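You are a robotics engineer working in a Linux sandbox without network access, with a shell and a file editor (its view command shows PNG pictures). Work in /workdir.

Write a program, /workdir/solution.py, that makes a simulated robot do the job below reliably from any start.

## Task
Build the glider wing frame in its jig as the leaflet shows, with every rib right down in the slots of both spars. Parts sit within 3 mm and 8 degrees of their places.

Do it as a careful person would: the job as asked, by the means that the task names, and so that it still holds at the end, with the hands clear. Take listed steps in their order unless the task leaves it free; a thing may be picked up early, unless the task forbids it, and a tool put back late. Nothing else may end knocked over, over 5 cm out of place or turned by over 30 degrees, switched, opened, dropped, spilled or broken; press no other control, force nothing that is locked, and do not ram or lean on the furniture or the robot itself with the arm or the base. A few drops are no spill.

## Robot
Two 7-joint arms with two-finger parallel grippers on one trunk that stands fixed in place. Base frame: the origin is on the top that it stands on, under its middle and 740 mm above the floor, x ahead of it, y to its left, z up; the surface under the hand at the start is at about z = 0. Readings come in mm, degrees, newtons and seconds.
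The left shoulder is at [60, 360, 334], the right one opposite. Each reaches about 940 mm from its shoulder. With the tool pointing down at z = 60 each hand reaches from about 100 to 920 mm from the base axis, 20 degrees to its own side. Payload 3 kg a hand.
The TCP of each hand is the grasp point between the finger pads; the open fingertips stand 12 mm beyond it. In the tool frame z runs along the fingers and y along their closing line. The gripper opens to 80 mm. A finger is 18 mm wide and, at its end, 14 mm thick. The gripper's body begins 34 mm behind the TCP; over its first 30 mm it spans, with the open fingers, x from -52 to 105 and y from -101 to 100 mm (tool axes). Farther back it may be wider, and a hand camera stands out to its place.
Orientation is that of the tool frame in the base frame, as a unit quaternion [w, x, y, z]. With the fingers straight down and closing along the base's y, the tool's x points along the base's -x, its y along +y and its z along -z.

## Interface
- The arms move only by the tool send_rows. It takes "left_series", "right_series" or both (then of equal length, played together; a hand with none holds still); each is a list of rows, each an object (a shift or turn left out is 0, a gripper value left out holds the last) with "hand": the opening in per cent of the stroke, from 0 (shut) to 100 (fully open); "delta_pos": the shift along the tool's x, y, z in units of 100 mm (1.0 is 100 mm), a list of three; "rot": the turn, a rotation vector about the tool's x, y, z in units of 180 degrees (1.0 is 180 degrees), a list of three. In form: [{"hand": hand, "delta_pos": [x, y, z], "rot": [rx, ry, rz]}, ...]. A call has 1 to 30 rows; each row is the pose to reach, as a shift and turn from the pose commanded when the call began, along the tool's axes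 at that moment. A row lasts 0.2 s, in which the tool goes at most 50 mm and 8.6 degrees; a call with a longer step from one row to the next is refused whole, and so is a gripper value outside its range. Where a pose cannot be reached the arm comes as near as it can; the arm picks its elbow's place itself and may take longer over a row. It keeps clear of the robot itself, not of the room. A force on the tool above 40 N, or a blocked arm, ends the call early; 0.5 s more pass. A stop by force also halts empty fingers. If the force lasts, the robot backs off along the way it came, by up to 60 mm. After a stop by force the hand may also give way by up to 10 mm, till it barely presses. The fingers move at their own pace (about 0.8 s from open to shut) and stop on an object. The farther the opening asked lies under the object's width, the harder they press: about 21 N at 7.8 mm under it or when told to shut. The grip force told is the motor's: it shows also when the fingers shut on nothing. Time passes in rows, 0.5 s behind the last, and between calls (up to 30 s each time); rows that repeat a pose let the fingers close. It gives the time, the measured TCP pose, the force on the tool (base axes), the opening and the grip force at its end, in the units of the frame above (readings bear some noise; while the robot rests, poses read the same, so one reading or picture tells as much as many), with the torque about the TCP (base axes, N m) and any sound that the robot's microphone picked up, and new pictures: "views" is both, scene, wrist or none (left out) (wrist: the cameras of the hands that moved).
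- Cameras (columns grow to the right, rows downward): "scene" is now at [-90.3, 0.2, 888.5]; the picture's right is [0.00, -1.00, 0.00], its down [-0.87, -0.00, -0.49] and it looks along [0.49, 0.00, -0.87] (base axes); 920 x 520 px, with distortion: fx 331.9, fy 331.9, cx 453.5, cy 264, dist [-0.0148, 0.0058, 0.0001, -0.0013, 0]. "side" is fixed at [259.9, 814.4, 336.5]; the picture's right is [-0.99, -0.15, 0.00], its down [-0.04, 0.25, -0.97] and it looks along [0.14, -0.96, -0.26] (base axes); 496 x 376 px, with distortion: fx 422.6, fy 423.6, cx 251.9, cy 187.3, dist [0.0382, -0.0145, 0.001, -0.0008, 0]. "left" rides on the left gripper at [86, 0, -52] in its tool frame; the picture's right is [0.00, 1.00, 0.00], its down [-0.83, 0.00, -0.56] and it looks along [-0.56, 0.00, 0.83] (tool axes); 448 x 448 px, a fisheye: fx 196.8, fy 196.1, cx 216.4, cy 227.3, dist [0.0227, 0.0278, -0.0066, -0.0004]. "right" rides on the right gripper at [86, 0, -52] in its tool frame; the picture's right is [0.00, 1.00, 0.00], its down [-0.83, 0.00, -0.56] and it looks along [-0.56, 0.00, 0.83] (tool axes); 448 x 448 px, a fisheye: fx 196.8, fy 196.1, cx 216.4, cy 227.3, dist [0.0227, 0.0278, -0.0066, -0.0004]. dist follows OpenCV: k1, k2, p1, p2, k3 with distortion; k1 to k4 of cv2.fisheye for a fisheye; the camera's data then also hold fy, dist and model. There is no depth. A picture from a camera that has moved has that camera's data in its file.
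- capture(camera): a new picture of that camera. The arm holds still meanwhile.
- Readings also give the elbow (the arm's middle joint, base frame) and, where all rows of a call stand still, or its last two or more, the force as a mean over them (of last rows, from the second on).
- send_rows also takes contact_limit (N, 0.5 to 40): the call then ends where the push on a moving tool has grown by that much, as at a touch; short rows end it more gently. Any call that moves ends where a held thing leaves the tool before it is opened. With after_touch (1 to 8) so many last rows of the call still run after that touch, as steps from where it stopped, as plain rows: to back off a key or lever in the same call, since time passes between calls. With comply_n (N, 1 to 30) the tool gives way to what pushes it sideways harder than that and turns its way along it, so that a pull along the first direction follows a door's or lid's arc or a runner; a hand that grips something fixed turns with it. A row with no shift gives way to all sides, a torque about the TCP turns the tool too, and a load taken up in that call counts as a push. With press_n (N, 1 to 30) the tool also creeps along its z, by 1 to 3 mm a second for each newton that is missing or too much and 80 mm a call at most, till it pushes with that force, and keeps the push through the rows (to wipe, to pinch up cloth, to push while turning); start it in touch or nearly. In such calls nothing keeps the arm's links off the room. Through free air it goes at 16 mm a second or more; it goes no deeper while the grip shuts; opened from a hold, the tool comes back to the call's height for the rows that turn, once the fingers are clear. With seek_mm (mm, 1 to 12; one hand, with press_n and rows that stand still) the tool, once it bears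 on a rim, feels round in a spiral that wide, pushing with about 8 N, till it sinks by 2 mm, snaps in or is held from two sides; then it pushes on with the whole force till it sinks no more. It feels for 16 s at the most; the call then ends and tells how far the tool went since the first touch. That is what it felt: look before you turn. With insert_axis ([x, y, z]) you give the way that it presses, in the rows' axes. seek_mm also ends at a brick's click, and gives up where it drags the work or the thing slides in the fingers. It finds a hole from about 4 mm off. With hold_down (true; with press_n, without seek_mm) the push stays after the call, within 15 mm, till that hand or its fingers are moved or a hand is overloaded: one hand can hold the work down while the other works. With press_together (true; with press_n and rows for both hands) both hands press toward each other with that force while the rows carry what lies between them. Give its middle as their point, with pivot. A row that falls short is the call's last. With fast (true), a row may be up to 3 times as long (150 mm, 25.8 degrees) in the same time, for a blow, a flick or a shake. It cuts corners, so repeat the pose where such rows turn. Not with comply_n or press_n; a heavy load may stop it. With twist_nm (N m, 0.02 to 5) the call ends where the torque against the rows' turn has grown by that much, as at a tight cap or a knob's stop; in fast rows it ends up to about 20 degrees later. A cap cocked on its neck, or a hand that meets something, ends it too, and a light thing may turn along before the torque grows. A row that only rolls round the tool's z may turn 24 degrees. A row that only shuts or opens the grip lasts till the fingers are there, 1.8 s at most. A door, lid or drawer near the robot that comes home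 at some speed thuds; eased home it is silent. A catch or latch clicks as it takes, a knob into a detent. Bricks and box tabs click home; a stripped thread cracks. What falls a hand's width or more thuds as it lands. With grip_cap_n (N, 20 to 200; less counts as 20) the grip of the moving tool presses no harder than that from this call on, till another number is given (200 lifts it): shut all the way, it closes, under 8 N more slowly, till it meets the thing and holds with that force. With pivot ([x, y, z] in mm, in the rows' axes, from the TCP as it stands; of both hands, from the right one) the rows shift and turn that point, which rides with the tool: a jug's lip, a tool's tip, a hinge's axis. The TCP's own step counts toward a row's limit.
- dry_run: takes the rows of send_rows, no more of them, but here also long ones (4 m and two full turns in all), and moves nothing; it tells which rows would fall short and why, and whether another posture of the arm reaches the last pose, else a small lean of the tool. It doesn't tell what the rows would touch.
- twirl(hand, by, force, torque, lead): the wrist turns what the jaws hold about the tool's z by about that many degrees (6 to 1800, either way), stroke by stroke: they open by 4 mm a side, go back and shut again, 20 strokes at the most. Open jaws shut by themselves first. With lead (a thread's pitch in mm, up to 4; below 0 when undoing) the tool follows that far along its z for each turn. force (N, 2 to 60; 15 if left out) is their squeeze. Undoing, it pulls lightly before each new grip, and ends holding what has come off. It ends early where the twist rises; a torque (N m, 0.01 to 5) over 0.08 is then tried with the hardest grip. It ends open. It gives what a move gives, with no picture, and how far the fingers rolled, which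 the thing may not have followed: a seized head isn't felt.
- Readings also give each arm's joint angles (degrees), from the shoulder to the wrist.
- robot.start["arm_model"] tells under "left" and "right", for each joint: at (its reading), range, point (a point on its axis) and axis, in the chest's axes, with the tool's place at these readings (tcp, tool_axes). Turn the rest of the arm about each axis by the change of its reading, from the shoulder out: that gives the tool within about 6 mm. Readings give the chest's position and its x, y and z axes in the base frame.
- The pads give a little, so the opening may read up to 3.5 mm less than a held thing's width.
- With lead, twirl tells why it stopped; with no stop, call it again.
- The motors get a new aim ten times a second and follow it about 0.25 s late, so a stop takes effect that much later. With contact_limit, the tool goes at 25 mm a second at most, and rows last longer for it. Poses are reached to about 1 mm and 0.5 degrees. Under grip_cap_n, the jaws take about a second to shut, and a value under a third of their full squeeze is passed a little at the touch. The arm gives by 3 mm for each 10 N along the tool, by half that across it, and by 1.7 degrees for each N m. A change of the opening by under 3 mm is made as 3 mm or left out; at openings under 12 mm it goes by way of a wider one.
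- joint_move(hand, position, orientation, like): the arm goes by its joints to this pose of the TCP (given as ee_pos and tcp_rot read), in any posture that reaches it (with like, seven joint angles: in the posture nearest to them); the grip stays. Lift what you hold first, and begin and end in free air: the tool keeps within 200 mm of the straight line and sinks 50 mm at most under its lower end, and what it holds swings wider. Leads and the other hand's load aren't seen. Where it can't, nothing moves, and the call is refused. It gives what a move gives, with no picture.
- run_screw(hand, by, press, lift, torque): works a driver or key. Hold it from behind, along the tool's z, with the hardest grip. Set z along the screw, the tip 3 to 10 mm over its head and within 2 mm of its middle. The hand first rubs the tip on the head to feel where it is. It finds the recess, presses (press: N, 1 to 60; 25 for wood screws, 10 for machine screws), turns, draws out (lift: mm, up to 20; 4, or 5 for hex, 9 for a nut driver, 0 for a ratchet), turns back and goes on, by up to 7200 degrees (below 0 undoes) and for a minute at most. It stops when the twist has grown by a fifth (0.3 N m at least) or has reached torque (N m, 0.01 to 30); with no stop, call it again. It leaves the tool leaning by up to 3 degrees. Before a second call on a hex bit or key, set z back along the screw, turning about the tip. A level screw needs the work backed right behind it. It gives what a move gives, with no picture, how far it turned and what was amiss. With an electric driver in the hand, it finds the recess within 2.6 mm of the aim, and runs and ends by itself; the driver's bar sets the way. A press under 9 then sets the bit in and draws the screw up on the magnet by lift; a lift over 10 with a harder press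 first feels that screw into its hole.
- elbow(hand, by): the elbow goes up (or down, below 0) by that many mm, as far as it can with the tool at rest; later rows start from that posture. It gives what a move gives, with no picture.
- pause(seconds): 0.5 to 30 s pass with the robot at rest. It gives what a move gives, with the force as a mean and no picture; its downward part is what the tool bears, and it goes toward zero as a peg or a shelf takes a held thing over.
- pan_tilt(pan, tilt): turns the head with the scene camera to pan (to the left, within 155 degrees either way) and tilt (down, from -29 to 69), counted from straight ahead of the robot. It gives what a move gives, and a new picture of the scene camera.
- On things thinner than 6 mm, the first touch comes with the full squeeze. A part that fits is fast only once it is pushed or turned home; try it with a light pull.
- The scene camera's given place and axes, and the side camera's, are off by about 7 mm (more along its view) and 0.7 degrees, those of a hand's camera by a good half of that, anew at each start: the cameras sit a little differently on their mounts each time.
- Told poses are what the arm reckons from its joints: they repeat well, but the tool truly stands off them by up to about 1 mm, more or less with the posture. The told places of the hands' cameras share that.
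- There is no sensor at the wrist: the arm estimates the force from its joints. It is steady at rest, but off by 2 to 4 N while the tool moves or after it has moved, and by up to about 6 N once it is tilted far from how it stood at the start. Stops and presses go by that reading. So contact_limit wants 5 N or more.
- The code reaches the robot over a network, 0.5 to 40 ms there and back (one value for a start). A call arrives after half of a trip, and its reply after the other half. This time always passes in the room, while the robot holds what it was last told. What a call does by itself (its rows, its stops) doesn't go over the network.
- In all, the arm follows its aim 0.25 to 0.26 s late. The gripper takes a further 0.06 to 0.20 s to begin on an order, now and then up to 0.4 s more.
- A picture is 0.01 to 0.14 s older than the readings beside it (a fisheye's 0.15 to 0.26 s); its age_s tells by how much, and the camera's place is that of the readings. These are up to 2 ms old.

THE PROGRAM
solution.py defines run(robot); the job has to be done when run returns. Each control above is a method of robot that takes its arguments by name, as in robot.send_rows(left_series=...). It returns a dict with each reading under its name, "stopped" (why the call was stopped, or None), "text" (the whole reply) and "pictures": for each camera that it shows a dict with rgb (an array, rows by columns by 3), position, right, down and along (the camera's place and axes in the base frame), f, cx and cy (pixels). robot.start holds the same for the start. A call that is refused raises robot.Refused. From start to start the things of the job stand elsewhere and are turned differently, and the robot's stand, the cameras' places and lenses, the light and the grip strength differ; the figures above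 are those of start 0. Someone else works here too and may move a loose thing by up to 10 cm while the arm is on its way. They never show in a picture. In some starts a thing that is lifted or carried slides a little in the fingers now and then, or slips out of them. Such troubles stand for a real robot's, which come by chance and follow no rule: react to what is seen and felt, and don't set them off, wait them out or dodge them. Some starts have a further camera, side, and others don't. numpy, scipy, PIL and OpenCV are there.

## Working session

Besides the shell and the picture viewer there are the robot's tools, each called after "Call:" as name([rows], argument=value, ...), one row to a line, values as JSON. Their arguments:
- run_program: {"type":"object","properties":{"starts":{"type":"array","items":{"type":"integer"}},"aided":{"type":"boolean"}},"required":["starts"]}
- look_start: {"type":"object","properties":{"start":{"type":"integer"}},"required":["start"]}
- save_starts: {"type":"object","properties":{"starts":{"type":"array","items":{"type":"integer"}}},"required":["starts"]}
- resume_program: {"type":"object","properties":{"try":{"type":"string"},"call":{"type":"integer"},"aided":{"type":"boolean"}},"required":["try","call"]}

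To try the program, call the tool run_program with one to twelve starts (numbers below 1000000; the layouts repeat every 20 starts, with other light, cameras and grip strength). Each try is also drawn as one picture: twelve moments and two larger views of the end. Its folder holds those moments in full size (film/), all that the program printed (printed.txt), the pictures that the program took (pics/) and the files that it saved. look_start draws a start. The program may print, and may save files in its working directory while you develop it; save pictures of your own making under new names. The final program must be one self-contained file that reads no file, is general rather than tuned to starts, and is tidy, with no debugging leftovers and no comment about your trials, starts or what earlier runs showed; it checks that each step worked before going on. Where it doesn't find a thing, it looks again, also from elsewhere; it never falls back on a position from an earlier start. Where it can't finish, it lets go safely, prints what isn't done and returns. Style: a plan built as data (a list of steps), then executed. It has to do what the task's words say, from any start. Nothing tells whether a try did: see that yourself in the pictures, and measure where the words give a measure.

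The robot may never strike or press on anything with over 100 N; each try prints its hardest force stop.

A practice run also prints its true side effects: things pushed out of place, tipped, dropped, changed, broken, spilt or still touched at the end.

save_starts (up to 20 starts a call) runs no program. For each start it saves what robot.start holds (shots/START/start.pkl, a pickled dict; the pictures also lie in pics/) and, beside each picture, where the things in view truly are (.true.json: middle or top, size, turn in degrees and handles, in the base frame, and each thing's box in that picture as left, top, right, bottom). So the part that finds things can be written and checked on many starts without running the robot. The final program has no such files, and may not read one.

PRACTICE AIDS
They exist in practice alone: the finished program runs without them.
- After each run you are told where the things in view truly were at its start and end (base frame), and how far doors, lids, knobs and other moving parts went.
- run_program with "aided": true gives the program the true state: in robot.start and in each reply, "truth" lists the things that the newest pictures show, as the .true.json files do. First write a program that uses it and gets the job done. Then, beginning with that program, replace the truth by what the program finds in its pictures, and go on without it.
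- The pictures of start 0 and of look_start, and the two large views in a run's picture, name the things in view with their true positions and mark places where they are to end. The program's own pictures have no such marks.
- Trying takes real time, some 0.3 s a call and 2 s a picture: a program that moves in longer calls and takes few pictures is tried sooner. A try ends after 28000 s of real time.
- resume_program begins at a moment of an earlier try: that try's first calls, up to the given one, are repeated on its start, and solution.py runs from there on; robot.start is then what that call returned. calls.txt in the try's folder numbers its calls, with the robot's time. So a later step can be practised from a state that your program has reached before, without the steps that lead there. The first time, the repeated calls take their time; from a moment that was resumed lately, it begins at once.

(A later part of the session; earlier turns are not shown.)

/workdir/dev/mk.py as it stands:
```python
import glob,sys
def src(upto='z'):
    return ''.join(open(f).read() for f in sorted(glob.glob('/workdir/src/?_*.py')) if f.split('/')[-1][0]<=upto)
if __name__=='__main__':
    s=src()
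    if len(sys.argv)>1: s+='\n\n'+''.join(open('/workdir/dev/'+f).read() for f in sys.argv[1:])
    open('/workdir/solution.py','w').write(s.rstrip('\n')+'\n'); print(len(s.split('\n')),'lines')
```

```bash
cd /workdir && awk '/STEP servo/{f=1} f' runs/053_start34/log.txt | grep -vE "refine|stock" | cut -c1-330 | head -50; grep -h "passed its limit" runs/053_*/log.txt | cut -c1-200
```

```text
 998.6 STEP servo saddle astride the rear spar call 695 cpu 92
1007.8     grasp None
1007.8     grasp None
1007.8     improvise [ 611. -416.    8.] ('right', '[ 611.1 -416.3   17.8][-0.   0.  61.5] open 68 w 52.0 held [ 0.  0. 18.][  0.  -0. -90.]')
1020.8    ## call 705 stopped in row 1 (right hand): the held thing left the tool; the commanded pose is now the measured one ['stopped in row 1 (right hand): the held thing left the tool; the commanded pose is now the measured one']
1020.8 TROUBLE the right hand did not arrive (stopped in row 1 (right hand): the held thing left the tool; the commanded pose is now the measured one)
1022.9     grasp None
1022.9     grasp ('[ 598.2 -446.3   34. ][-0.  -0.  -0.2]', 34)
1031.0     press 599,-446 -> 15.5 | 15.5/4 15.5/3 15.5/9 15.8/-3 | xy [1.15 0.24]
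1034.6   ASIDE [ 599.4 -446.    61.1][  -0.1   -0.2 -180. ] call 714
1041.6 STEP servo saddle astride the rear spar call 718 cpu 96
1058.3     make_out v [47, 48] [(0.73, [604.0, -448.0, 8.0], 1), (0.68, [604.0, -448.0, 8.0], 2), (0.49, [604.0, -445.0, 14.0], 4), (0.44, [603.0, -447.0, 12.0], 6), (0.39, [605.0, -436.0, 22.0], 90), (0.35, [606.0, -437.0, 23.0], 83)]
1080.8     make_out v [47, 48, 49, 50] [(0.72, [604.0, -448.0, 8.0], 1), (0.69, [604.0, -448.0, 8.0], 1), (0.48, [605.0, -443.0, 14.0], 4), (0.47, [603.0, -441.0, 14.0], 7), (0.41, [605.0, -436.0, 20.0], 90), (0.38, [604.0, -447.0, 12.0], 2)]
1080.8   LOCATE servo saddle near [ 598. -446.   18.] (array([ 604.3, -448. ,    7.7]), '[ 604.5 -448.    -0.8][  0.    1.4 179.7]', 'true', ([604.0, -448.0, 20.0], 0.0, 0)) call 734
1080.8     grasp ('[ 603.6 -448.    33.2][-0.  -1.4 -0.3]', 34)
1113.4     grasp ('[ 603.6 -448.2   33.2][ 0.  -1.4  0.2]', 34)
1121.6   took servo saddle gap 11.9 slip [ 0.06  0.    0.52  0.   -0.02  0.  ] call 742
1130.0   home [ 317.4 -106.6   41.5][-0.  -4.6 90. ] gap 11.9 call 746
1136.8     press 317,-107 -> 24.5 | 25.5/2 25.1/10 24.5/11 24.4/-1 | xy [1.04 0.3 ]
1140.4   home [ 317.1 -106.3   41.7][-0.1 -3.3 89.9] gap 11.9 call 754
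1145.7     press 317,-105 -> 25.2 | 25.4/4 25.2/11 25.4/1 | xy [0.79 0.6 ]
1149.1   home [ 317.2 -106.2   41.7][-0.3 -3.6 90. ] gap 11.9 call 761
1164.6     press 317,-108 -> 0.8 | 24.4/1 21.4/1 18.3/1 14.8/1 12.3/1 9.5/0 5.9/-0 3.1/-0 1.0/1 0.9/8 0.8/12 1.1/2 | xy [0.28 0.  ]
1171.7   check servo saddle off -1.9
1171.7 STEP hands clear call 778 cpu 131
1178.6 END cpu 131
 566.0    ## call 408 stopped in row 4 (right hand): the force on the tool passed its limit at 40 N (the readings are from after the stop); the commanded pose is now the measured one []
 130.0    ## call 81 stopped in row 2 (left hand): the force on the tool passed its limit at 40 N (the readings are from after the stop); the commanded pose is now the measured one []
 131.8    ## call 84 stopped in row 2 (left hand): the force on the tool passed its limit at 40 N (the readings are from after the stop); the commanded pose is now the measured one []
 362.2    ## call 244 stopped in row 4 (right hand): the force on the tool passed its limit at 50 N (the readings are from after the stop); the commanded pose is now the measured one []
 479.9    ## call 339 stopped in row 2 (left hand): the force on the tool passed its limit at 54 N (the readings are from after the stop); the commanded pose is now the measured one []
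 219.6    ## call 150 stopped in row 1 (left hand): the force on the tool passed its limit at 40 N (the readings are from after the stop); the commanded pose is now the measured one []
```

```bash
cd /workdir && for r in 37 43 24 25; do grep -A2 "passed its limit" runs/053_start$r/log.txt | grep "press" | cut -c1-260; done; echo; grep -h "press " runs/053_start46/log.txt | head -40 | cut -c1-200
```

```text
 362.9     press 252,-20 -> 0.5 | 6.4/0 5.0/4 2.5/6 2.3/13 0.5/1 1.9/-2 | xy [ 0.31 -0.21]
 374.4     press 319,-20 -> 0.3 | 3.0/1 0.7/2 0.4/7 0.3/16 0.3/20 2.3/-2 | xy [0.01 0.92]
 480.6     press 252,-140 -> 0.2 | 4.1/2 3.8/7 3.6/12 3.2/19 3.0/26 0.2/0 1.3/-3 | xy [-0.8   0.87]
 495.4     press 319,-140 -> 0.3 | 2.1/-1 0.8/2 0.5/8 0.4/16 0.3/23 0.3/28 0.3/32 1.6/-3 | xy [-0.2   0.01]
 220.3     press 252,-80 -> 0.2 | 6.2/-0 3.7/2 1.5/4 1.3/13 0.2/0 2.1/-1 | xy [0.23 0.24]
 233.7     press 319,-79 -> 0.1 | 3.0/0 0.3/1 0.3/9 0.1/18 0.1/20 0.1/22 1.5/0 | xy [-0.57 -0.08]
 566.8     press 251,40 -> 0.3 | 3.9/-0 0.8/-0 0.4/8 0.3/15 0.5/2 1.9/-1 | xy [0.1  0.58]
 581.7     press 318,40 -> 0.5 | 0.8/2 0.7/10 0.6/18 0.5/24 0.5/26 0.5/29 2.0/-1 | xy [ 0.2  -0.12]
 130.7     press 255,-56 -> 0.3 | 10.7/0 8.1/-1 4.8/-0 2.0/0 0.3/0 0.3/-0 | xy [-0.31 -0.33]

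  87.0     press 317,-55 -> 0.0 | 10.7/1 8.6/1 5.6/1 2.1/1 0.0/3 0.0/13 0.0/2 | xy [0.21 0.16]
 131.4     press 255,-55 -> 0.1 | 11.9/-0 9.2/0 5.9/0 3.1/-0 0.2/0 0.1/9 0.1/11 0.9/-1 | xy [0.24 0.06]
 177.1     press 270,-97 -> -0.3 | 11.8/-1 8.8/-1 6.0/0 2.9/-0 -0.2/2 -0.3/8 -0.3/1 | xy [ 0.65 -0.07]
 190.9     press 255,-85 -> 4.3 | 19.8/-0 17.5/2 15.1/4 12.5/5 9.0/5 8.8/12 4.3/7 4.9/-1 | xy [0.38 0.24]
 203.2     press 319,-80 -> 2.5 | 11.8/-0 9.5/-1 6.3/-1 3.3/2 2.5/2 4.4/-0 | xy [-0.03  0.31]
 217.1     press 252,-80 -> 0.2 | 5.9/0 3.7/1 2.0/5 0.5/9 0.3/16 0.2/19 0.2/24 2.4/1 | xy [-0.23  0.06]
 228.7     press 319,-80 -> 0.3 | 2.5/1 0.6/4 0.5/12 0.3/17 0.3/21 2.3/-1 | xy [-0.13  0.01]
 267.8     press 270,-13 -> 0.2 | 11.4/-0 8.8/-0 5.8/-2 2.8/-1 0.2/3 0.2/9 0.8/-1 | xy [0.24 0.3 ]
 281.8     press 254,-24 -> 9.6 | 19.5/1 17.2/3 15.0/6 12.4/8 9.7/9 9.6/15 9.6/23 9.8/1 | xy [0.36 0.02]
 287.7     press 255,-25 -> 9.8 | 9.8/9 9.8/17 9.8/22 9.8/24 10.5/-2 | xy [ 0.3 -0. ]
 293.5     press 255,-27 -> 9.4 | 9.7/8 9.7/15 9.6/20 9.4/22 10.2/0 | xy [0.51 1.02]
 299.4     press 255,-28 -> 8.9 | 9.4/3 9.3/11 9.0/18 8.9/24 9.9/-1 | xy [0.91 2.02]
 305.4     press 255,-29 -> 5.5 | 9.0/1 8.8/7 8.8/16 5.5/15 6.2/-1 | xy [1.52 3.32]
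 317.9     press 319,-20 -> 3.0 | 12.0/1 9.6/2 6.7/3 4.5/3 3.0/5 4.4/0 | xy [0.63 0.18]
 330.4     press 252,-20 -> 0.2 | 5.6/2 4.3/6 4.0/11 0.3/12 0.2/18 0.2/23 2.6/-0 | xy [ 0.83 -0.06]
 342.0     press 319,-20 -> 0.3 | 3.6/0 0.7/-0 0.4/8 0.3/15 0.3/20 2.3/-2 | xy [ 0.13 -0.02]
 380.0     press 269,-157 -> -0.1 | 11.4/1 8.4/1 5.2/2 2.9/2 0.3/1 0.0/6 -0.1/9 0.1/2 | xy [ 0.95 -0.18]
 394.8     press 256,-145 -> 4.1 | 19.2/1 18.0/3 15.9/6 14.5/8 11.9/10 9.7/11 6.4/10 4.1/10 4.4/0 | xy [ 0.07 -0.26]
 410.3     press 319,-140 -> 1.0 | 12.4/0 9.4/0 7.7/3 7.2/7 4.8/7 4.0/10 1.0/7 2.9/-2 | xy [-0.61  0.61]
 424.3     press 252,-140 -> -0.0 | 5.6/0 2.3/1 0.9/4 0.5/11 0.1/16 -0.0/20 -0.0/22 2.1/-0 | xy [0.09 0.06]
 436.1     press 319,-140 -> 0.1 | 1.3/0 0.2/6 0.2/13 0.2/16 0.1/22 2.3/-1 | xy [ 0.09 -0.19]
 472.4     press 270,47 -> -0.2 | 10.6/1 8.1/0 4.4/0 1.9/1 -0.1/2 -0.2/9 -0.1/1 | xy [0.27 0.1 ]
 487.6     press 256,34 -> 9.1 | 19.0/-0 17.6/4 16.0/7 14.5/10 12.8/16 10.9/16 9.3/18 9.1/23 9.4/1 | xy [0.04 0.12]
 493.4     press 256,34 -> 9.0 | 9.2/8 9.1/16 9.1/20 9.0/22 9.3/0 | xy [-0.   0.4]
 500.6     press 256,32 -> 8.9 | 9.3/4 9.2/11 9.1/20 9.0/22 8.9/26 9.2/0 | xy [0.01 2.32]
 506.9     press 256,30 -> 9.2 | 9.4/2 9.3/10 9.2/18 9.2/22 9.4/0 | xy [0.01 3.62]
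 513.1     press 256,29 -> 9.4 | 10.3/1 9.5/11 9.5/16 9.4/24 10.2/-0 | xy [0.12 4.32]
 519.5     press 256,28 -> 9.5 | 11.1/1 9.8/7 9.6/16 9.5/22 9.8/1 | xy [0.22 5.02]
 527.9     press 256,27 -> 9.6 | 10.1/1 10.0/9 9.8/17 9.7/22 9.6/24 9.9/0 | xy [0.33 6.02]
 535.2     press 256,26 -> 9.9 | 11.0/0 10.1/11 10.1/15 9.9/23 10.3/-0 | xy [0.13 3.72]
 542.1     press 256,37 -> 3.6 | 9.9/7 9.9/12 9.7/20 3.6/6 3.9/-3 | xy [ 0.19 -0.08]
 559.1     press 319,40 -> 0.7 | 12.1/-0 9.7/-1 6.3/-0 4.4/1 3.3/4 3.3/6 0.7/3 2.6/-2 | xy [-0.59 -0.62]
 573.3     press 252,40 -> 0.4 | 5.5/0 2.6/0 0.8/3 0.5/12 0.4/20 0.4/21 2.2/-1 | xy [ 0.31 -0.46]
 585.0     press 319,40 -> 0.6 | 1.1/0 0.7/9 0.7/15 0.6/20 2.4/-1 | xy [0.11 0.28]
 632.0     press 269,-217 -> 0.0 | 10.7/0 7.9/0 4.5/0 1.9/0 0.2/2 0.0/8 0.2/0 | xy [ 0.48 -0.17]
 648.3     press 256,-205 -> 6.2 | 19.1/1 16.9/3 15.5/7 13.7/10 10.8/10 7.6/10 6.2/10 6.4/1 | xy [-0.05  0.25]
 662.4     press 318,-200 -> 2.0 | 11.8/-0 10.0/2 8.6/4 5.5/5 2.0/5 3.5/-1 | xy [-0.19  0.71]
 678.3     press 251,-200 -> 0.4 | 6.5/0 3.6/-0 2.0/5 1.4/8 0.5/12 0.4/20 0.4/21 2.9/-1 | xy [-0.7  -0.24]
 693.7     press 318,-200 -> 0.1 | 2.1/1 0.5/3 0.3/9 0.2/15 0.1/19 0.1/20 2.2/1 | xy [ 0.41 -0.29]
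 738.7     press 271,107 -> -0.2 | 11.6/1 8.5/-0 4.5/-0 1.8/0 -0.0/2 -0.2/8 -0.0/1 | xy [0.29 0.1 ]
```

```bash
cd /workdir && for f in runs/0[3-5]*/log.txt; do grep -A1 "passed its limit" $f | grep -oE "limit at [0-9]+ N" | awk -v f=$f '{print $3, f}'; done | sort -rn | head -30; echo; cat runs/0[45]*/log.txt | grep -c "  press "
```

```text
71 runs/035_start0/log.txt
64 runs/035_start0/log.txt
54 runs/053_start37/log.txt
51 runs/049_start2/log.txt
50 runs/053_start37/log.txt
49 runs/049_start2/log.txt
49 runs/049_start2/log.txt
49 runs/049_start2/log.txt
45 runs/035_start0/log.txt
43 runs/051_start8/log.txt
43 runs/051_start8/log.txt
43 runs/038_start19/log.txt
42 runs/049_start2/log.txt
42 runs/049_start0/log.txt
41 runs/051_start8/log.txt
40 runs/053_start43/log.txt
40 runs/053_start27/log.txt
40 runs/053_start25/log.txt
40 runs/053_start24/log.txt
40 runs/051_start8/log.txt
40 runs/050_start2/log.txt
40 runs/050_start2/log.txt
40 runs/050_start2/log.txt
40 runs/050_start2/log.txt
40 runs/050_start2/log.txt
40 runs/050_start2/log.txt
40 runs/050_start2/log.txt
40 runs/049_start2/log.txt
40 runs/049_start0/log.txt
40 runs/043_start23/log.txt

1487
```

```bash
cd /workdir && cat > dev/o_sad.py <<'E'

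PLAN = PLAN[:9] + PLAN[-2:]
E
python dev/mk.py log.py o_sad.py; grep -n "def _state" -A4 dev/log.py | head
```

```text
1758 lines
90:def _state(b, name):
91-    seats = [a.get('seat') for _, _, a in PLAN]
92-    return dict(name=name, jig=_pp(b.jig), leaflet=_pp(b.leaflet), head_error=_pp(b.head_error), loose=[[_pp(p) for p in b.loose[k]] for k in KINDS],
93-        seated=[[i for i, s in enumerate(seats) if s is seat][0] for _, seat in b.seated], astray=b.astray, origin=_pp(b.origin), tried=[_pp(p) for p in b.tried], last=b.last_arm.side,
94-        arms=[dict(bias=a.bias.tolist(), mount=_pp(a.mount), aim=_pp(a.aim)) for a in (b.left, b.right)])
```

Call:
run_program(starts=[24,25,27,28,34,35,37,39,40,18,50], aided=true)

```text
start 24: the program ran to its end; ended at 168 s after 104 calls; force stops 1, the hardest at 40 N; side effects: none; picture: runs/054_start24/film.png
truly, at the start (base frame, mm): main spar middle [521.0, -55.0, 20.0], turned -90.0 degrees; rear spar middle [485.0, -55.0, 17.0], turned -90.0 degrees; wing rib middle [367.0, 290.0, 22.0], turned -90.0 degrees; wing rib middle [375.0, 245.0, 24.0], turned -90.0 degrees; wing rib middle [371.0, 200.0, 23.0], turned -90.0 degrees; wing rib middle [371.0, -310.0, 23.0], turned -90.0 degrees; wing rib middle [367.0, -355.0, 22.0], turned -90.0 degrees; wing rib middle [375.0, -400.0, 24.0], turned -90.0 degrees; carbon tube middle [449.0, -55.0, 14.0], turned -90.0 degrees; servo saddle middle [674.0, -320.0, 20.0], turned 94.0 degrees; leaflet middle [645.0, -64.0, 133.0], turned -88.0 degrees; film carton middle [500.0, -530.0, 30.0], turned -180.0 degrees; balsa carton middle [500.0, 420.0, 30.0], turned 0.0 degrees
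truly, at the end (base frame, mm): main spar middle [521.0, -55.0, 20.0], turned -90.0 degrees; rear spar middle [317.0, -55.0, 16.0], turned -90.0 degrees; wing rib middle [367.0, 290.0, 22.0], turned -90.0 degrees; wing rib middle [375.0, 245.0, 24.0], turned -90.0 degrees; wing rib middle [371.0, 200.0, 23.0], turned -90.0 degrees; wing rib middle [371.0, -310.0, 23.0], turned -90.0 degrees; wing rib middle [367.0, -355.0, 22.0], turned -90.0 degrees; wing rib middle [375.0, -400.0, 24.0], turned -90.0 degrees; carbon tube middle [449.0, -55.0, 14.0], turned -90.0 degrees; servo saddle middle [317.0, -56.0, 29.0], turned 90.0 degrees; balsa carton middle [500.0, 420.0, 30.0], turned 0.0 degrees; film carton middle [500.0, -530.0, 30.0], turned -180.0 degrees; leaflet middle [645.0, -64.0, 133.0], turned -88.0 degrees; clip-in motor middle [524.0, 666.0, 35.0], turned -90.0 degrees
The wing frame is built.

start 25: the program ran to its end; ended at 166 s after 101 calls; force stops 0; side effects: none; picture: runs/054_start25/film.png
truly, at the start (base frame, mm): main spar middle [521.0, -55.0, 20.0], turned -90.0 degrees; rear spar middle [485.0, -55.0, 17.0], turned -90.0 degrees; wing rib middle [367.0, 290.0, 22.0], turned -90.0 degrees; wing rib middle [375.0, 245.0, 24.0], turned -90.0 degrees; wing rib middle [371.0, 200.0, 23.0], turned -90.0 degrees; wing rib middle [371.0, -310.0, 23.0], turned -90.0 degrees; wing rib middle [367.0, -355.0, 22.0], turned -90.0 degrees; wing rib middle [375.0, -400.0, 24.0], turned -90.0 degrees; carbon tube middle [449.0, -55.0, 14.0], turned -90.0 degrees; servo saddle middle [674.0, -343.0, 20.0], turned -62.0 degrees; leaflet middle [642.0, -67.0, 133.0], turned -89.0 degrees; balsa carton middle [500.0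, 420.0, 30.0], turned 0.0 degrees; film carton middle [500.0, -530.0, 30.0], turned -180.0 degrees
truly, at the end (base frame, mm): main spar middle [521.0, -55.0, 20.0], turned -90.0 degrees; rear spar middle [317.0, -55.0, 16.0], turned -90.0 degrees; wing rib middle [367.0, 290.0, 22.0], turned -90.0 degrees; wing rib middle [375.0, 245.0, 24.0], turned -90.0 degrees; wing rib middle [371.0, 200.0, 23.0], turned -90.0 degrees; wing rib middle [371.0, -310.0, 23.0], turned -90.0 degrees; wing rib middle [367.0, -355.0, 22.0], turned -90.0 degrees; wing rib middle [375.0, -400.0, 24.0], turned -90.0 degrees; carbon tube middle [449.0, -55.0, 14.0], turned -90.0 degrees; servo saddle middle [317.0, -57.0, 29.0], turned -91.0 degrees; film carton middle [500.0, -530.0, 30.0], turned -180.0 degrees; balsa carton middle [500.0, 420.0, 30.0], turned 0.0 degrees; leaflet middle [642.0, -67.0, 133.0], turned -89.0 degrees; clip-in motor middle [524.0, 666.0, 35.0], turned -90.0 degrees
The wing frame is built.

start 27: the program ran to its end; ended at 162 s after 100 calls; force stops 0; side effects: none; picture: runs/054_start27/film.png
truly, at the start (base frame, mm): main spar middle [521.0, -55.0, 20.0], turned -90.0 degrees; rear spar middle [485.0, -55.0, 17.0], turned -90.0 degrees; wing rib middle [367.0, 290.0, 22.0], turned -90.0 degrees; wing rib middle [375.0, 245.0, 24.0], turned -90.0 degrees; wing rib middle [371.0, 200.0, 23.0], turned -90.0 degrees; wing rib middle [371.0, -310.0, 23.0], turned -90.0 degrees; wing rib middle [367.0, -355.0, 22.0], turned -90.0 degrees; wing rib middle [375.0, -400.0, 24.0], turned -90.0 degrees; carbon tube middle [449.0, -55.0, 14.0], turned -90.0 degrees; servo saddle middle [548.0, -330.0, 20.0], turned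 124.0 degrees; leaflet middle [639.0, -59.0, 133.0], turned -89.0 degrees; balsa carton middle [500.0, 420.0, 30.0], turned 0.0 degrees; film carton middle [500.0, -530.0, 30.0], turned -180.0 degrees
truly, at the end (base frame, mm): main spar middle [521.0, -55.0, 20.0], turned -90.0 degrees; rear spar middle [317.0, -55.0, 16.0], turned -90.0 degrees; wing rib middle [367.0, 290.0, 22.0], turned -90.0 degrees; wing rib middle [375.0, 245.0, 24.0], turned -90.0 degrees; wing rib middle [371.0, 200.0, 23.0], turned -90.0 degrees; wing rib middle [371.0, -310.0, 23.0], turned -90.0 degrees; wing rib middle [367.0, -355.0, 22.0], turned -90.0 degrees; wing rib middle [375.0, -400.0, 24.0], turned -90.0 degrees; carbon tube middle [449.0, -55.0, 14.0], turned -90.0 degrees; servo saddle middle [317.0, -56.0, 29.0], turned -89.0 degrees; balsa carton middle [500.0, 420.0, 30.0], turned 0.0 degrees; film carton middle [500.0, -530.0, 30.0], turned -180.0 degrees; leaflet middle [639.0, -59.0, 133.0], turned -89.0 degrees; clip-in motor middle [524.0, 666.0, 35.0], turned -90.0 degrees
The wing frame is built.

start 28: the program ran to its end; ended at 164 s after 104 calls; force stops 0; side effects: none; picture: runs/054_start28/film.png
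truly, at the start (base frame, mm): main spar middle [521.0, -105.0, 20.0], turned -90.0 degrees; rear spar middle [485.0, -105.0, 17.0], turned -90.0 degrees; wing rib middle [367.0, 240.0, 22.0], turned -90.0 degrees; wing rib middle [375.0, 195.0, 24.0], turned -90.0 degrees; wing rib middle [371.0, 150.0, 23.0], turned -90.0 degrees; wing rib middle [371.0, -360.0, 23.0], turned -90.0 degrees; wing rib middle [367.0, -405.0, 22.0], turned -90.0 degrees; wing rib middle [375.0, -450.0, 24.0], turned -90.0 degrees; carbon tube middle [449.0, -105.0, 14.0], turned -90.0 degrees; servo saddle middle [624.0, -374.0, 20.0], turned -41.0 degrees; film carton middle [500.0, -580.0, 30.0], turned -180.0 degrees; leaflet middle [637.0, -94.0, 133.0], turned -91.0 degrees; balsa carton middle [500.0, 370.0, 30.0], turned 0.0 degrees
truly, at the end (base frame, mm): main spar middle [521.0, -105.0, 20.0], turned -90.0 degrees; rear spar middle [317.0, -105.0, 16.0], turned -90.0 degrees; wing rib middle [367.0, 240.0, 22.0], turned -90.0 degrees; wing rib middle [375.0, 195.0, 24.0], turned -90.0 degrees; wing rib middle [371.0, 150.0, 23.0], turned -90.0 degrees; wing rib middle [371.0, -360.0, 23.0], turned -90.0 degrees; wing rib middle [367.0, -405.0, 22.0], turned -90.0 degrees; wing rib middle [375.0, -450.0, 24.0], turned -90.0 degrees; carbon tube middle [449.0, -105.0, 14.0], turned -90.0 degrees; servo saddle middle [318.0, -106.0, 29.0], turned -90.0 degrees; balsa carton middle [500.0, 370.0, 30.0], turned 0.0 degrees; film carton middle [500.0, -580.0, 30.0], turned -180.0 degrees; leaflet middle [637.0, -94.0, 133.0], turned -91.0 degrees; clip-in motor middle [524.0, 616.0, 35.0], turned -90.0 degrees
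The wing frame is built.

start 34: the program ran to its end; ended at 168 s after 104 calls; force stops 0; side effects: none; picture: runs/054_start34/film.png
truly, at the start (base frame, mm): main spar middle [521.0, -105.0, 20.0], turned -90.0 degrees; rear spar middle [485.0, -105.0, 17.0], turned -90.0 degrees; wing rib middle [367.0, 240.0, 22.0], turned -90.0 degrees; wing rib middle [375.0, 195.0, 24.0], turned -90.0 degrees; wing rib middle [371.0, 150.0, 23.0], turned -90.0 degrees; wing rib middle [371.0, -360.0, 23.0], turned -90.0 degrees; wing rib middle [367.0, -405.0, 22.0], turned -90.0 degrees; wing rib middle [375.0, -450.0, 24.0], turned -90.0 degrees; carbon tube middle [449.0, -105.0, 14.0], turned -90.0 degrees; servo saddle middle [611.0, -416.0, 20.0], turned -13.0 degrees; leaflet middle [647.0, -105.0, 133.0], turned -90.0 degrees; balsa carton middle [500.0, 370.0, 30.0], turned 0.0 degrees; film carton middle [500.0, -580.0, 30.0], turned 180.0 degrees
truly, at the end (base frame, mm): main spar middle [521.0, -105.0, 20.0], turned -90.0 degrees; rear spar middle [317.0, -105.0, 16.0], turned -90.0 degrees; wing rib middle [367.0, 240.0, 22.0], turned -90.0 degrees; wing rib middle [375.0, 195.0, 24.0], turned -90.0 degrees; wing rib middle [371.0, 150.0, 23.0], turned -90.0 degrees; wing rib middle [371.0, -360.0, 23.0], turned -90.0 degrees; wing rib middle [367.0, -405.0, 22.0], turned -90.0 degrees; wing rib middle [375.0, -450.0, 24.0], turned -90.0 degrees; carbon tube middle [449.0, -105.0, 14.0], turned -90.0 degrees; servo saddle middle [317.0, -106.0, 29.0], turned 90.0 degrees; film carton middle [500.0, -580.0, 30.0], turned 180.0 degrees; balsa carton middle [500.0, 370.0, 30.0], turned 0.0 degrees; leaflet middle [647.0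, -105.0, 133.0], turned -90.0 degrees; clip-in motor middle [524.0, 616.0, 35.0], turned -90.0 degrees
The wing frame is built.

start 35: the program ran to its end; ended at 170 s after 102 calls; force stops 0; side effects: none; picture: runs/054_start35/film.png
truly, at the start (base frame, mm): main spar middle [521.0, -55.0, 20.0], turned -90.0 degrees; rear spar middle [485.0, -55.0, 17.0], turned -90.0 degrees; wing rib middle [367.0, 290.0, 22.0], turned -90.0 degrees; wing rib middle [375.0, 245.0, 24.0], turned -90.0 degrees; wing rib middle [371.0, 200.0, 23.0], turned -90.0 degrees; wing rib middle [371.0, -310.0, 23.0], turned -90.0 degrees; wing rib middle [367.0, -355.0, 22.0], turned -90.0 degrees; wing rib middle [375.0, -400.0, 24.0], turned -90.0 degrees; carbon tube middle [449.0, -55.0, 14.0], turned -90.0 degrees; servo saddle middle [640.0, -330.0, 20.0], turned 147.0 degrees; balsa carton middle [500.0, 420.0, 30.0], turned 0.0 degrees; leaflet middle [647.0, -55.0, 133.0], turned -90.0 degrees; film carton middle [500.0, -530.0, 30.0], turned 180.0 degrees
truly, at the end (base frame, mm): main spar middle [521.0, -55.0, 20.0], turned -90.0 degrees; rear spar middle [317.0, -56.0, 16.0], turned -90.0 degrees; wing rib middle [367.0, 290.0, 22.0], turned -90.0 degrees; wing rib middle [375.0, 245.0, 24.0], turned -90.0 degrees; wing rib middle [371.0, 200.0, 23.0], turned -90.0 degrees; wing rib middle [371.0, -310.0, 23.0], turned -90.0 degrees; wing rib middle [367.0, -355.0, 22.0], turned -90.0 degrees; wing rib middle [375.0, -400.0, 24.0], turned -90.0 degrees; carbon tube middle [449.0, -55.0, 14.0], turned -90.0 degrees; servo saddle middle [317.0, -55.0, 29.0], turned 90.0 degrees; film carton middle [500.0, -530.0, 30.0], turned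 180.0 degrees; balsa carton middle [500.0, 420.0, 30.0], turned 0.0 degrees; leaflet middle [647.0, -55.0, 133.0], turned -90.0 degrees; clip-in motor middle [525.0, 666.0, 35.0], turned -90.0 degrees
The wing frame is built.

start 37: the program ran to its end; ended at 161 s after 104 calls; force stops 0; side effects: none; picture: runs/054_start37/film.png
truly, at the start (base frame, mm): main spar middle [521.0, -55.0, 20.0], turned -90.0 degrees; rear spar middle [485.0, -55.0, 17.0], turned -90.0 degrees; wing rib middle [367.0, 290.0, 22.0], turned -90.0 degrees; wing rib middle [375.0, 245.0, 24.0], turned -90.0 degrees; wing rib middle [371.0, 200.0, 23.0], turned -90.0 degrees; wing rib middle [371.0, -310.0, 23.0], turned -90.0 degrees; wing rib middle [367.0, -355.0, 22.0], turned -90.0 degrees; wing rib middle [375.0, -400.0, 24.0], turned -90.0 degrees; carbon tube middle [449.0, -55.0, 14.0], turned -90.0 degrees; servo saddle middle [569.0, -339.0, 20.0], turned -18.0 degrees; balsa carton middle [500.0, 420.0, 30.0], turned 0.0 degrees; leaflet middle [651.0, -70.0, 133.0], turned -91.0 degrees; film carton middle [500.0, -530.0, 30.0], turned -180.0 degrees
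truly, at the end (base frame, mm): main spar middle [521.0, -55.0, 20.0], turned -90.0 degrees; rear spar middle [317.0, -55.0, 16.0], turned -90.0 degrees; wing rib middle [367.0, 290.0, 22.0], turned -90.0 degrees; wing rib middle [375.0, 245.0, 24.0], turned -90.0 degrees; wing rib middle [371.0, 200.0, 23.0], turned -90.0 degrees; wing rib middle [371.0, -310.0, 23.0], turned -90.0 degrees; wing rib middle [367.0, -355.0, 22.0], turned -90.0 degrees; wing rib middle [375.0, -400.0, 24.0], turned -90.0 degrees; carbon tube middle [449.0, -55.0, 14.0], turned -90.0 degrees; servo saddle middle [317.0, -55.0, 29.0], turned 89.0 degrees; film carton middle [500.0, -530.0, 30.0], turned -180.0 degrees; balsa carton middle [500.0, 420.0, 30.0], turned 0.0 degrees; leaflet middle [651.0, -70.0, 133.0], turned -91.0 degrees; clip-in motor middle [524.0, 666.0, 35.0], turned -90.0 degrees
hands clear: the right hand did not arrive (stopped in row 3 (right hand): the arm was blocked (forearm on something outside); the commanded pose is now the measured one)
The wing frame is built.

start 39: the program ran to its end; ended at 242 s after 135 calls; force stops 0; side effects: none; picture: runs/054_start39/film.png
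truly, at the start (base frame, mm): main spar middle [521.0, -55.0, 20.0], turned -90.0 degrees; rear spar middle [485.0, -55.0, 17.0], turned -90.0 degrees; wing rib middle [367.0, 290.0, 22.0], turned -90.0 degrees; wing rib middle [375.0, 245.0, 24.0], turned -90.0 degrees; wing rib middle [371.0, 200.0, 23.0], turned -90.0 degrees; wing rib middle [371.0, -310.0, 23.0], turned -90.0 degrees; wing rib middle [367.0, -355.0, 22.0], turned -90.0 degrees; wing rib middle [375.0, -400.0, 24.0], turned -90.0 degrees; carbon tube middle [449.0, -55.0, 14.0], turned -90.0 degrees; servo saddle middle [625.0, -228.0, 20.0], turned 13.0 degrees; leaflet middle [647.0, 44.0, 133.0], turned -90.0 degrees; balsa carton middle [500.0, 420.0, 30.0], turned 0.0 degrees; film carton middle [500.0, -530.0, 30.0], turned -180.0 degrees
truly, at the end (base frame, mm): main spar middle [521.0, -55.0, 20.0], turned -90.0 degrees; rear spar middle [317.0, -55.0, 16.0], turned -90.0 degrees; wing rib middle [367.0, 290.0, 22.0], turned -90.0 degrees; wing rib middle [375.0, 245.0, 24.0], turned -90.0 degrees; wing rib middle [371.0, 200.0, 23.0], turned -90.0 degrees; wing rib middle [371.0, -310.0, 23.0], turned -90.0 degrees; wing rib middle [367.0, -355.0, 22.0], turned -90.0 degrees; wing rib middle [375.0, -400.0, 24.0], turned -90.0 degrees; carbon tube middle [449.0, -55.0, 14.0], turned -90.0 degrees; servo saddle middle [317.0, -55.0, 29.0], turned 90.0 degrees; balsa carton middle [500.0, 420.0, 30.0], turned 0.0 degrees; film carton middle [500.0, -530.0, 30.0], turned -180.0 degrees; leaflet middle [647.0, 44.0, 133.0], turned -90.0 degrees; clip-in motor middle [524.0, 666.0, 35.0], turned -90.0 degrees
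The wing frame is built.

start 40: the program ran to its end; ended at 162 s after 99 calls; force stops 0; side effects: none; picture: runs/054_start40/film.png
truly, at the start (base frame, mm): main spar middle [521.0, -55.0, 20.0], turned -90.0 degrees; rear spar middle [485.0, -55.0, 17.0], turned -90.0 degrees; wing rib middle [367.0, 290.0, 22.0], turned -90.0 degrees; wing rib middle [375.0, 245.0, 24.0], turned -90.0 degrees; wing rib middle [371.0, 200.0, 23.0], turned -90.0 degrees; wing rib middle [371.0, -310.0, 23.0], turned -90.0 degrees; wing rib middle [367.0, -355.0, 22.0], turned -90.0 degrees; wing rib middle [375.0, -400.0, 24.0], turned -90.0 degrees; carbon tube middle [449.0, -55.0, 14.0], turned -90.0 degrees; servo saddle middle [614.0, -389.0, 20.0], turned -166.0 degrees; leaflet middle [649.0, -70.0, 133.0], turned -90.0 degrees; balsa carton middle [500.0, 420.0, 30.0], turned 0.0 degrees; film carton middle [500.0, -530.0, 30.0], turned -180.0 degrees
truly, at the end (base frame, mm): main spar middle [521.0, -55.0, 20.0], turned -90.0 degrees; rear spar middle [317.0, -55.0, 16.0], turned -90.0 degrees; wing rib middle [367.0, 290.0, 22.0], turned -90.0 degrees; wing rib middle [375.0, 245.0, 24.0], turned -90.0 degrees; wing rib middle [371.0, 200.0, 23.0], turned -90.0 degrees; wing rib middle [371.0, -310.0, 23.0], turned -90.0 degrees; wing rib middle [367.0, -355.0, 22.0], turned -90.0 degrees; wing rib middle [375.0, -400.0, 24.0], turned -90.0 degrees; carbon tube middle [449.0, -55.0, 14.0], turned -90.0 degrees; servo saddle middle [318.0, -56.0, 29.0], turned -90.0 degrees; film carton middle [500.0, -530.0, 30.0], turned -180.0 degrees; balsa carton middle [500.0, 420.0, 30.0], turned 0.0 degrees; leaflet middle [649.0,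 -70.0, 133.0], turned -90.0 degrees; clip-in motor middle [524.0, 666.0, 35.0], turned -90.0 degrees
The wing frame is built.

start 18: the program ran to its end; ended at 158 s after 100 calls; force stops 0; side effects: none; picture: runs/054_start18/film.png
truly, at the start (base frame, mm): main spar middle [521.0, -55.0, 20.0], turned -90.0 degrees; rear spar middle [485.0, -55.0, 17.0], turned -90.0 degrees; wing rib middle [367.0, 290.0, 22.0], turned -90.0 degrees; wing rib middle [375.0, 245.0, 24.0], turned -90.0 degrees; wing rib middle [371.0, 200.0, 23.0], turned -90.0 degrees; wing rib middle [371.0, -310.0, 23.0], turned -90.0 degrees; wing rib middle [367.0, -355.0, 22.0], turned -90.0 degrees; wing rib middle [375.0, -400.0, 24.0], turned -90.0 degrees; carbon tube middle [449.0, -55.0, 14.0], turned -90.0 degrees; servo saddle middle [538.0, -351.0, 20.0], turned -55.0 degrees; balsa carton middle [500.0, 420.0, 30.0], turned 0.0 degrees; leaflet middle [651.0, -70.0, 133.0], turned -91.0 degrees; film carton middle [500.0, -530.0, 30.0], turned -180.0 degrees
truly, at the end (base frame, mm): main spar middle [521.0, -55.0, 20.0], turned -90.0 degrees; rear spar middle [317.0, -55.0, 16.0], turned -90.0 degrees; wing rib middle [367.0, 290.0, 22.0], turned -90.0 degrees; wing rib middle [375.0, 245.0, 24.0], turned -90.0 degrees; wing rib middle [371.0, 200.0, 23.0], turned -90.0 degrees; wing rib middle [371.0, -310.0, 23.0], turned -90.0 degrees; wing rib middle [367.0, -355.0, 22.0], turned -90.0 degrees; wing rib middle [375.0, -400.0, 24.0], turned -90.0 degrees; carbon tube middle [449.0, -55.0, 14.0], turned -90.0 degrees; servo saddle middle [317.0, -57.0, 29.0], turned 90.0 degrees; film carton middle [500.0, -530.0, 30.0], turned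 -180.0 degrees; balsa carton middle [500.0, 420.0, 30.0], turned 0.0 degrees; leaflet middle [651.0, -70.0, 133.0], turned -91.0 degrees; clip-in motor middle [524.0, 666.0, 35.0], turned -90.0 degrees
The wing frame is built.

start 50: the program ran to its end; ended at 249 s after 137 calls; force stops 0; side effects: none; picture: runs/054_start50/film.png
truly, at the start (base frame, mm): main spar middle [521.0, -55.0, 20.0], turned -90.0 degrees; rear spar middle [485.0, -55.0, 17.0], turned -90.0 degrees; wing rib middle [367.0, 290.0, 22.0], turned -90.0 degrees; wing rib middle [375.0, 245.0, 24.0], turned -90.0 degrees; wing rib middle [371.0, 200.0, 23.0], turned -90.0 degrees; wing rib middle [371.0, -310.0, 23.0], turned -90.0 degrees; wing rib middle [367.0, -355.0, 22.0], turned -90.0 degrees; wing rib middle [375.0, -400.0, 24.0], turned -90.0 degrees; carbon tube middle [449.0, -55.0, 14.0], turned -90.0 degrees; servo saddle middle [674.0, -316.0, 20.0], turned 159.0 degrees; leaflet middle [641.0, -30.0, 133.0], turned -90.0 degrees; balsa carton middle [500.0, 420.0, 30.0], turned 0.0 degrees; film carton middle [500.0, -530.0, 30.0], turned -180.0 degrees
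truly, at the end (base frame, mm): main spar middle [521.0, -55.0, 20.0], turned -90.0 degrees; rear spar middle [317.0, -55.0, 16.0], turned -90.0 degrees; wing rib middle [367.0, 290.0, 22.0], turned -90.0 degrees; wing rib middle [375.0, 245.0, 24.0], turned -90.0 degrees; wing rib middle [371.0, 200.0, 23.0], turned -90.0 degrees; wing rib middle [371.0, -310.0, 23.0], turned -90.0 degrees; wing rib middle [367.0, -355.0, 22.0], turned -90.0 degrees; wing rib middle [375.0, -400.0, 24.0], turned -90.0 degrees; carbon tube middle [449.0, -55.0, 14.0], turned -90.0 degrees; servo saddle middle [317.0, -55.0, 29.0], turned 90.0 degrees; balsa carton middle [500.0, 420.0, 30.0], turned 0.0 degrees; film carton middle [500.0, -530.0, 30.0], turned -180.0 degrees; leaflet middle [641.0, -30.0, 133.0], turned -90.0 degrees; clip-in motor middle [524.0, 666.0, 35.0], turned -90.0 degrees
The wing frame is built.
```

```bash
cd /workdir && for r in runs/054_*; do echo == $r; awk '/STEP servo/{f=1} f' $r/log.txt | grep -vE "refine|stock|make_out" | cut -c1-250; done | head -150
```

```text
== runs/054_start18
  97.9 STEP servo saddle astride the rear spar call 61 cpu 15
 104.6     grasp ('[ 538.5 -350.7   34.5][  0.    0.  -70.4]', 34)
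 113.3     grasp ('[ 538.7 -350.5   34.5][  0.    0.  -70.2]', 34)
 121.4   took servo saddle gap 12.0 slip [0.14 0.   0.05 0.   0.14 0.  ] call 72
 131.3   home [317.3 -58.3  43.8][ 0.2 -3.6 89.8] gap 12.0 call 78
 144.9     press 317,-58 -> -0.5 | 24.1/-1 20.9/-1 18.7/-1 15.2/-0 12.3/-1 9.3/-1 5.7/-2 3.0/-0 0.9/1 0.7/8 0.2/10 -0.5/11 0.1/-2 | xy [0.27 0.23]
 151.8   check servo saddle off -1.1
 151.8 STEP hands clear call 97 cpu 22
 157.6 END cpu 22
== runs/054_start24
  97.5 STEP servo saddle astride the rear spar call 59 cpu 15
 104.9     grasp ('[ 667.8 -319.6   33.5][-11.3 -27.5  99.4]', 34)
 119.7     grasp ('[ 667.9 -319.5   33.5][-11.3 -27.5  99.4]', 34)
 127.8   took servo saddle gap 12.0 slip [ 0.54  0.   -2.84  0.   -0.31  0.  ] call 74
 137.8   home [317.  -54.9  45.8][  0.  -27.1  90.1] gap 11.8 call 80
 150.5     press 317,-55 -> 0.0 | 24.0/0 21.0/1 18.0/0 15.0/1 11.8/0 8.8/1 6.2/1 2.3/1 0.5/1 0.0/9 0.0/12 0.1/1 | xy [0.29 0.07]
 158.4   check servo saddle off -0.6
 158.4 STEP hands clear call 99 cpu 22
 167.5 END cpu 22
== runs/054_start25
 102.0 STEP servo saddle astride the rear spar call 62 cpu 15
 112.8     grasp ('[ 668.6 -342.2   33.4][-10.   -0.  103.6]', 34)
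 123.5     grasp ('[ 668.8 -342.1   33.4][-10.   -0.  102.8]', 34)
 131.2   took servo saddle gap 11.8 slip [-0.37  0.   -1.86  0.    0.01  0.  ] call 77
 142.1   home [316.8 -52.5  42. ][-0.  -3.2 89.6] gap 11.8 call 82
 154.0     press 317,-53 -> 0.7 | 24.3/0 21.3/-0 18.5/-0 15.7/-0 11.8/-0 9.3/-0 6.4/-0 2.7/0 1.0/0 0.7/12 0.9/1 | xy [0.54 0.13]
 160.3   check servo saddle off -1.3
 160.3 STEP hands clear call 98 cpu 22
 166.2 END cpu 22
== runs/054_start27
  98.7 STEP servo saddle astride the rear spar call 61 cpu 15
 105.3     grasp ('[ 548.6 -329.7   33.2][  0.   10.  -71.3]', 34)
 116.7     grasp ('[ 548.5 -330.    33.3][  0.   10.  -71.5]', 34)
 124.7   took servo saddle gap 11.8 slip [ 0.16  0.    0.2   0.   -0.09  0.  ] call 74
 136.4   home [317.2 -58.4  42.7][-0.   7.  90.3] gap 11.8 call 80
 149.1     press 317,-58 -> 0.4 | 25.1/0 22.3/-1 19.4/-1 16.5/-1 12.6/-1 9.8/-0 6.8/-1 4.2/-1 0.9/-1 0.5/5 0.4/14 0.5/-0 | xy [0.47 0.31]
 155.5   check servo saddle off -1.0
 155.5 STEP hands clear call 97 cpu 22
 161.5 END cpu 22
== runs/054_start28
 100.5 STEP servo saddle astride the rear spar call 63 cpu 15
 113.2     grasp ('[ 623.7 -374.4   33.6][  0.   -0.  110.9]', 34)
 123.2     grasp ('[ 623.9 -374.2   33.6][  0.   -0.  111.1]', 34)
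 131.3   took servo saddle gap 11.7 slip [-0.06  0.   -0.14  0.   -0.04  0.  ] call 80
 140.2   home [ 316.8 -102.9   43.3][ 0.  -0.1 90.1] gap 11.7 call 85
 151.9     press 317,-103 -> -0.3 | 24.2/1 20.6/1 17.8/0 14.3/0 11.3/1 8.9/1 5.7/0 2.8/-1 -0.3/1 -0.3/12 0.2/0 | xy [0.34 0.28]
 158.3   check servo saddle off -0.9
 158.3 STEP hands clear call 101 cpu 22
 163.8 END cpu 22
== runs/054_start34
 100.6 STEP servo saddle astride the rear spar call 61 cpu 15
 108.1     grasp ('[ 610.5 -415.6   34.4][ -0.   10.  -40.7]', 34)
 122.3     grasp ('[ 610.7 -415.1   34.4][ -0.   10.  -41.1]', 34)
 130.6   took servo saddle gap 11.9 slip [ 0.17  0.   -0.09  0.   -0.06  0.  ] call 77
 142.7   home [ 317.  -107.6   43.9][ 0.1  9.9 89.9] gap 11.9 call 84
 155.4     press 317,-108 -> -0.7 | 24.0/-0 21.2/-0 18.2/-0 15.5/1 11.6/1 9.3/1 6.0/1 3.2/1 0.4/1 -0.5/7 -0.7/14 -0.6/2 | xy [0.31 0.63]
 162.0   check servo saddle off -0.2
 162.0 STEP hands clear call 101 cpu 22
 168.0 END cpu 22
== runs/054_start35
 104.4 STEP servo saddle astride the rear spar call 62 cpu 15
 116.3     grasp ('[ 635.1 -332.1   33.9][-10.2  -9.9 120.9]', 34)
 125.9     grasp ('[ 635.1 -332.    33.9][-10.2  -9.8 121.3]', 34)
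 133.9   took servo saddle gap 11.8 slip [-0.24  0.   -1.77  0.    0.2   0.  ] call 77
 144.6   home [317.2 -56.7  42. ][  0.  -12.7  89.8] gap 11.8 call 82
 157.4     press 317,-57 -> 0.7 | 24.5/0 20.8/1 18.4/1 15.1/1 12.1/1 9.5/0 6.3/1 3.7/1 1.0/5 0.8/9 0.7/13 0.6/5 | xy [-0.38 -0.03]
 164.1   check servo saddle off -0.2
 164.1 STEP hands clear call 99 cpu 22
 169.5 END cpu 22
== runs/054_start37
 100.2 STEP servo saddle astride the rear spar call 63 cpu 15
 106.5     grasp ('[ 569.  -338.3   32.8][  0.  -10.    9.5]', 34)
 113.2     grasp ('[ 569.  -338.8   32.9][  0.  -20.    8.7]', 34)
 121.3   took servo saddle gap 12.5 slip [0.03 0.   0.26 0.   0.1  0.  ] call 74
 130.9   home [316.8 -53.5  41.4][  0.1 -19.6  89.3] gap 12.5 call 80
 142.4     press 317,-54 -> 0.2 | 24.0/-0 21.4/0 18.8/-1 15.0/0 12.4/-0 9.7/1 6.4/2 2.7/-0 0.3/-0 0.2/14 0.2/1 | xy [0.48 0.22]
 149.7   check servo saddle off 1.6
 149.7 STEP hands clear call 97 cpu 22
 156.2    ## call 101 stopped in row 3 (right hand): the arm was blocked (forearm on something outside); the commanded pose is now the measured one ['the right forearm leant on something, up to 23 N']
 156.2 TROUBLE the right hand did not arrive (stopped in row 3 (right hand): the arm was blocked (forearm on something outside); the commanded pose is now the measured one)
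 158.6    ## call 102 None ['the right forearm leant on something, up to 13 N']
 160.5 STEP hands clear call 104 cpu 24
 160.5 END cpu 24
== runs/054_start39
 112.3 STEP servo saddle astride the rear spar call 74 cpu 15
 121.3     grasp ('[ 626.5 -227.8   32.7][  0. -28.  40.]', 34)
 132.1    !! moved servo saddle [625.0, -228.0, 20.0] 13.0 -> [607.0, -254.0, 20.0] 16.0 0
 133.0    !! moved servo saddle [607.0, -254.0, 20.0] 16.0 -> [581.0, -293.0, 20.0] 17.0 0
 183.5   LOCATE servo saddle near [ 627. -228.    7.] (array([ 581.1, -294. ,    9.5]), '[ 580.9 -294.     1. ][ 0.   1.5 16.3]', 'true', ([581.0, -293.0, 20.0], 17.0, 0)) call 102
 183.5     grasp ('[ 581.8 -293.8   35. ][ 0.   1.5 16.3]', 34)
 202.7     grasp ('[ 581.7 -294.1   35. ][ 0.   1.5 16.6]', 34)
 210.6   took servo saddle gap 12.0 slip [-0.38  0.   -0.5   0.    0.16  0.  ] call 111
 216.8   home [317.  -57.1  45.1][-0.3 -2.  90.3] gap 12.0 call 115
 229.3     press 317,-57 -> 0.1 | 23.8/0 21.2/0 18.1/-0 15.0/-0 11.9/0 9.0/0 5.7/0 2.7/0 0.6/3 0.2/11 0.1/12 0.1/-0 | xy [0.27 0.43]
 235.7   check servo saddle off 0.9
 235.7 STEP hands clear call 132 cpu 48
 241.7 END cpu 48
== runs/054_start40
 102.0 STEP servo saddle astride the rear spar call 62 cpu 15
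 112.5     grasp ('[ 614.3 -389.6   35. ][-0.   0.  29.1]', 34)
 121.9     grasp ('[ 614.4 -390.1   35. ][ 0.   0.  29.4]', 34)
 129.9   took servo saddle gap 11.8 slip [0.48 0.   0.   0.   0.14 0.  ] call 75
 137.4   home [316.9 -58.6  44.4][-0.   0.6 89.9] gap 11.8 call 79
 150.0     press 317,-59 -> -0.7 | 23.5/-0 20.7/1 17.9/1 14.7/-0 12.3/0 8.8/-0 6.1/-1 2.6/-0 -0.4/1 -0.7/9 -0.7/12 -0.3/0 | xy [0.39 0.12]
 156.5   check servo saddle off -0.2
 156.5 STEP hands clear call 96 cpu 22
 162.4 END cpu 22
== runs/054_start50
 101.9 STEP servo saddle astride the rear spar call 62 cpu 15
 112.8     grasp None
 112.8     grasp None
 112.8     improvise [ 674. -316.    8.] ('right', '[ 672.2 -322.2   21.3][  0.  -25.   68.8] open 62 w 52.0 held [ 0.   6.1 21.7][  0. -25. -90.]')
 128.4   took servo saddle gap 51.5 slip [ 0.32 -0.    0.24  0.   -0.16  0.  ] call 74
 128.4     grasp None
 128.4     grasp ('[ 600.9 -354.2   34. ][ 0.  -0.  90.2]', 34)
 142.5     press 595,-355 -> -0.5 | 10.2/2 8.2/2 5.7/1 2.9/1 0.5/2 -0.5/6 -0.5/8 -0.4/2 | xy [-0.13  0.39]
 145.5   ASIDE [ 600.6 -353.2   45.3][-0.1 -0.3 90.4] call 87
 170.5   LOCATE servo saddle near [ 601. -354.   18.] (array([ 599.9, -354. ,    8.3]), '[ 599.9 -353.9   -0.2][-0.  -0.6 90.4]', 'true', ([600.0, -354.0, 21.0], 90.0, 0)) call 96
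 170.5     grasp ('[ 599.9 -354.3   33.8][-0.  -0.6 90.4]', 34)
 206.6     grasp ('[ 600.3 -354.4   33.7][ 0.  -0.6 90.1]', 34)
 214.3   took servo saddle gap 11.8 slip [-0.55  0.   -0.25  0.    0.3   0.  ] call 110
 222.0   home [317.  -55.1  43.3][ 0.1 -0.7 90.2] gap 11.8 call 115
 234.3     press 317,-55 -> -0.3 | 24.3/0 21.4/1 17.8/-0 14.8/-0 12.3/-0 8.7/-0 6.0/-1 3.1/-1 -0.2/1 -0.2/5 -0.3/14 -0.2/1 | xy [0.14 0.49]
 241.1   check servo saddle off -0.3
 241.1 STEP hands clear call 133 cpu 60
 248.8 END cpu 61
```

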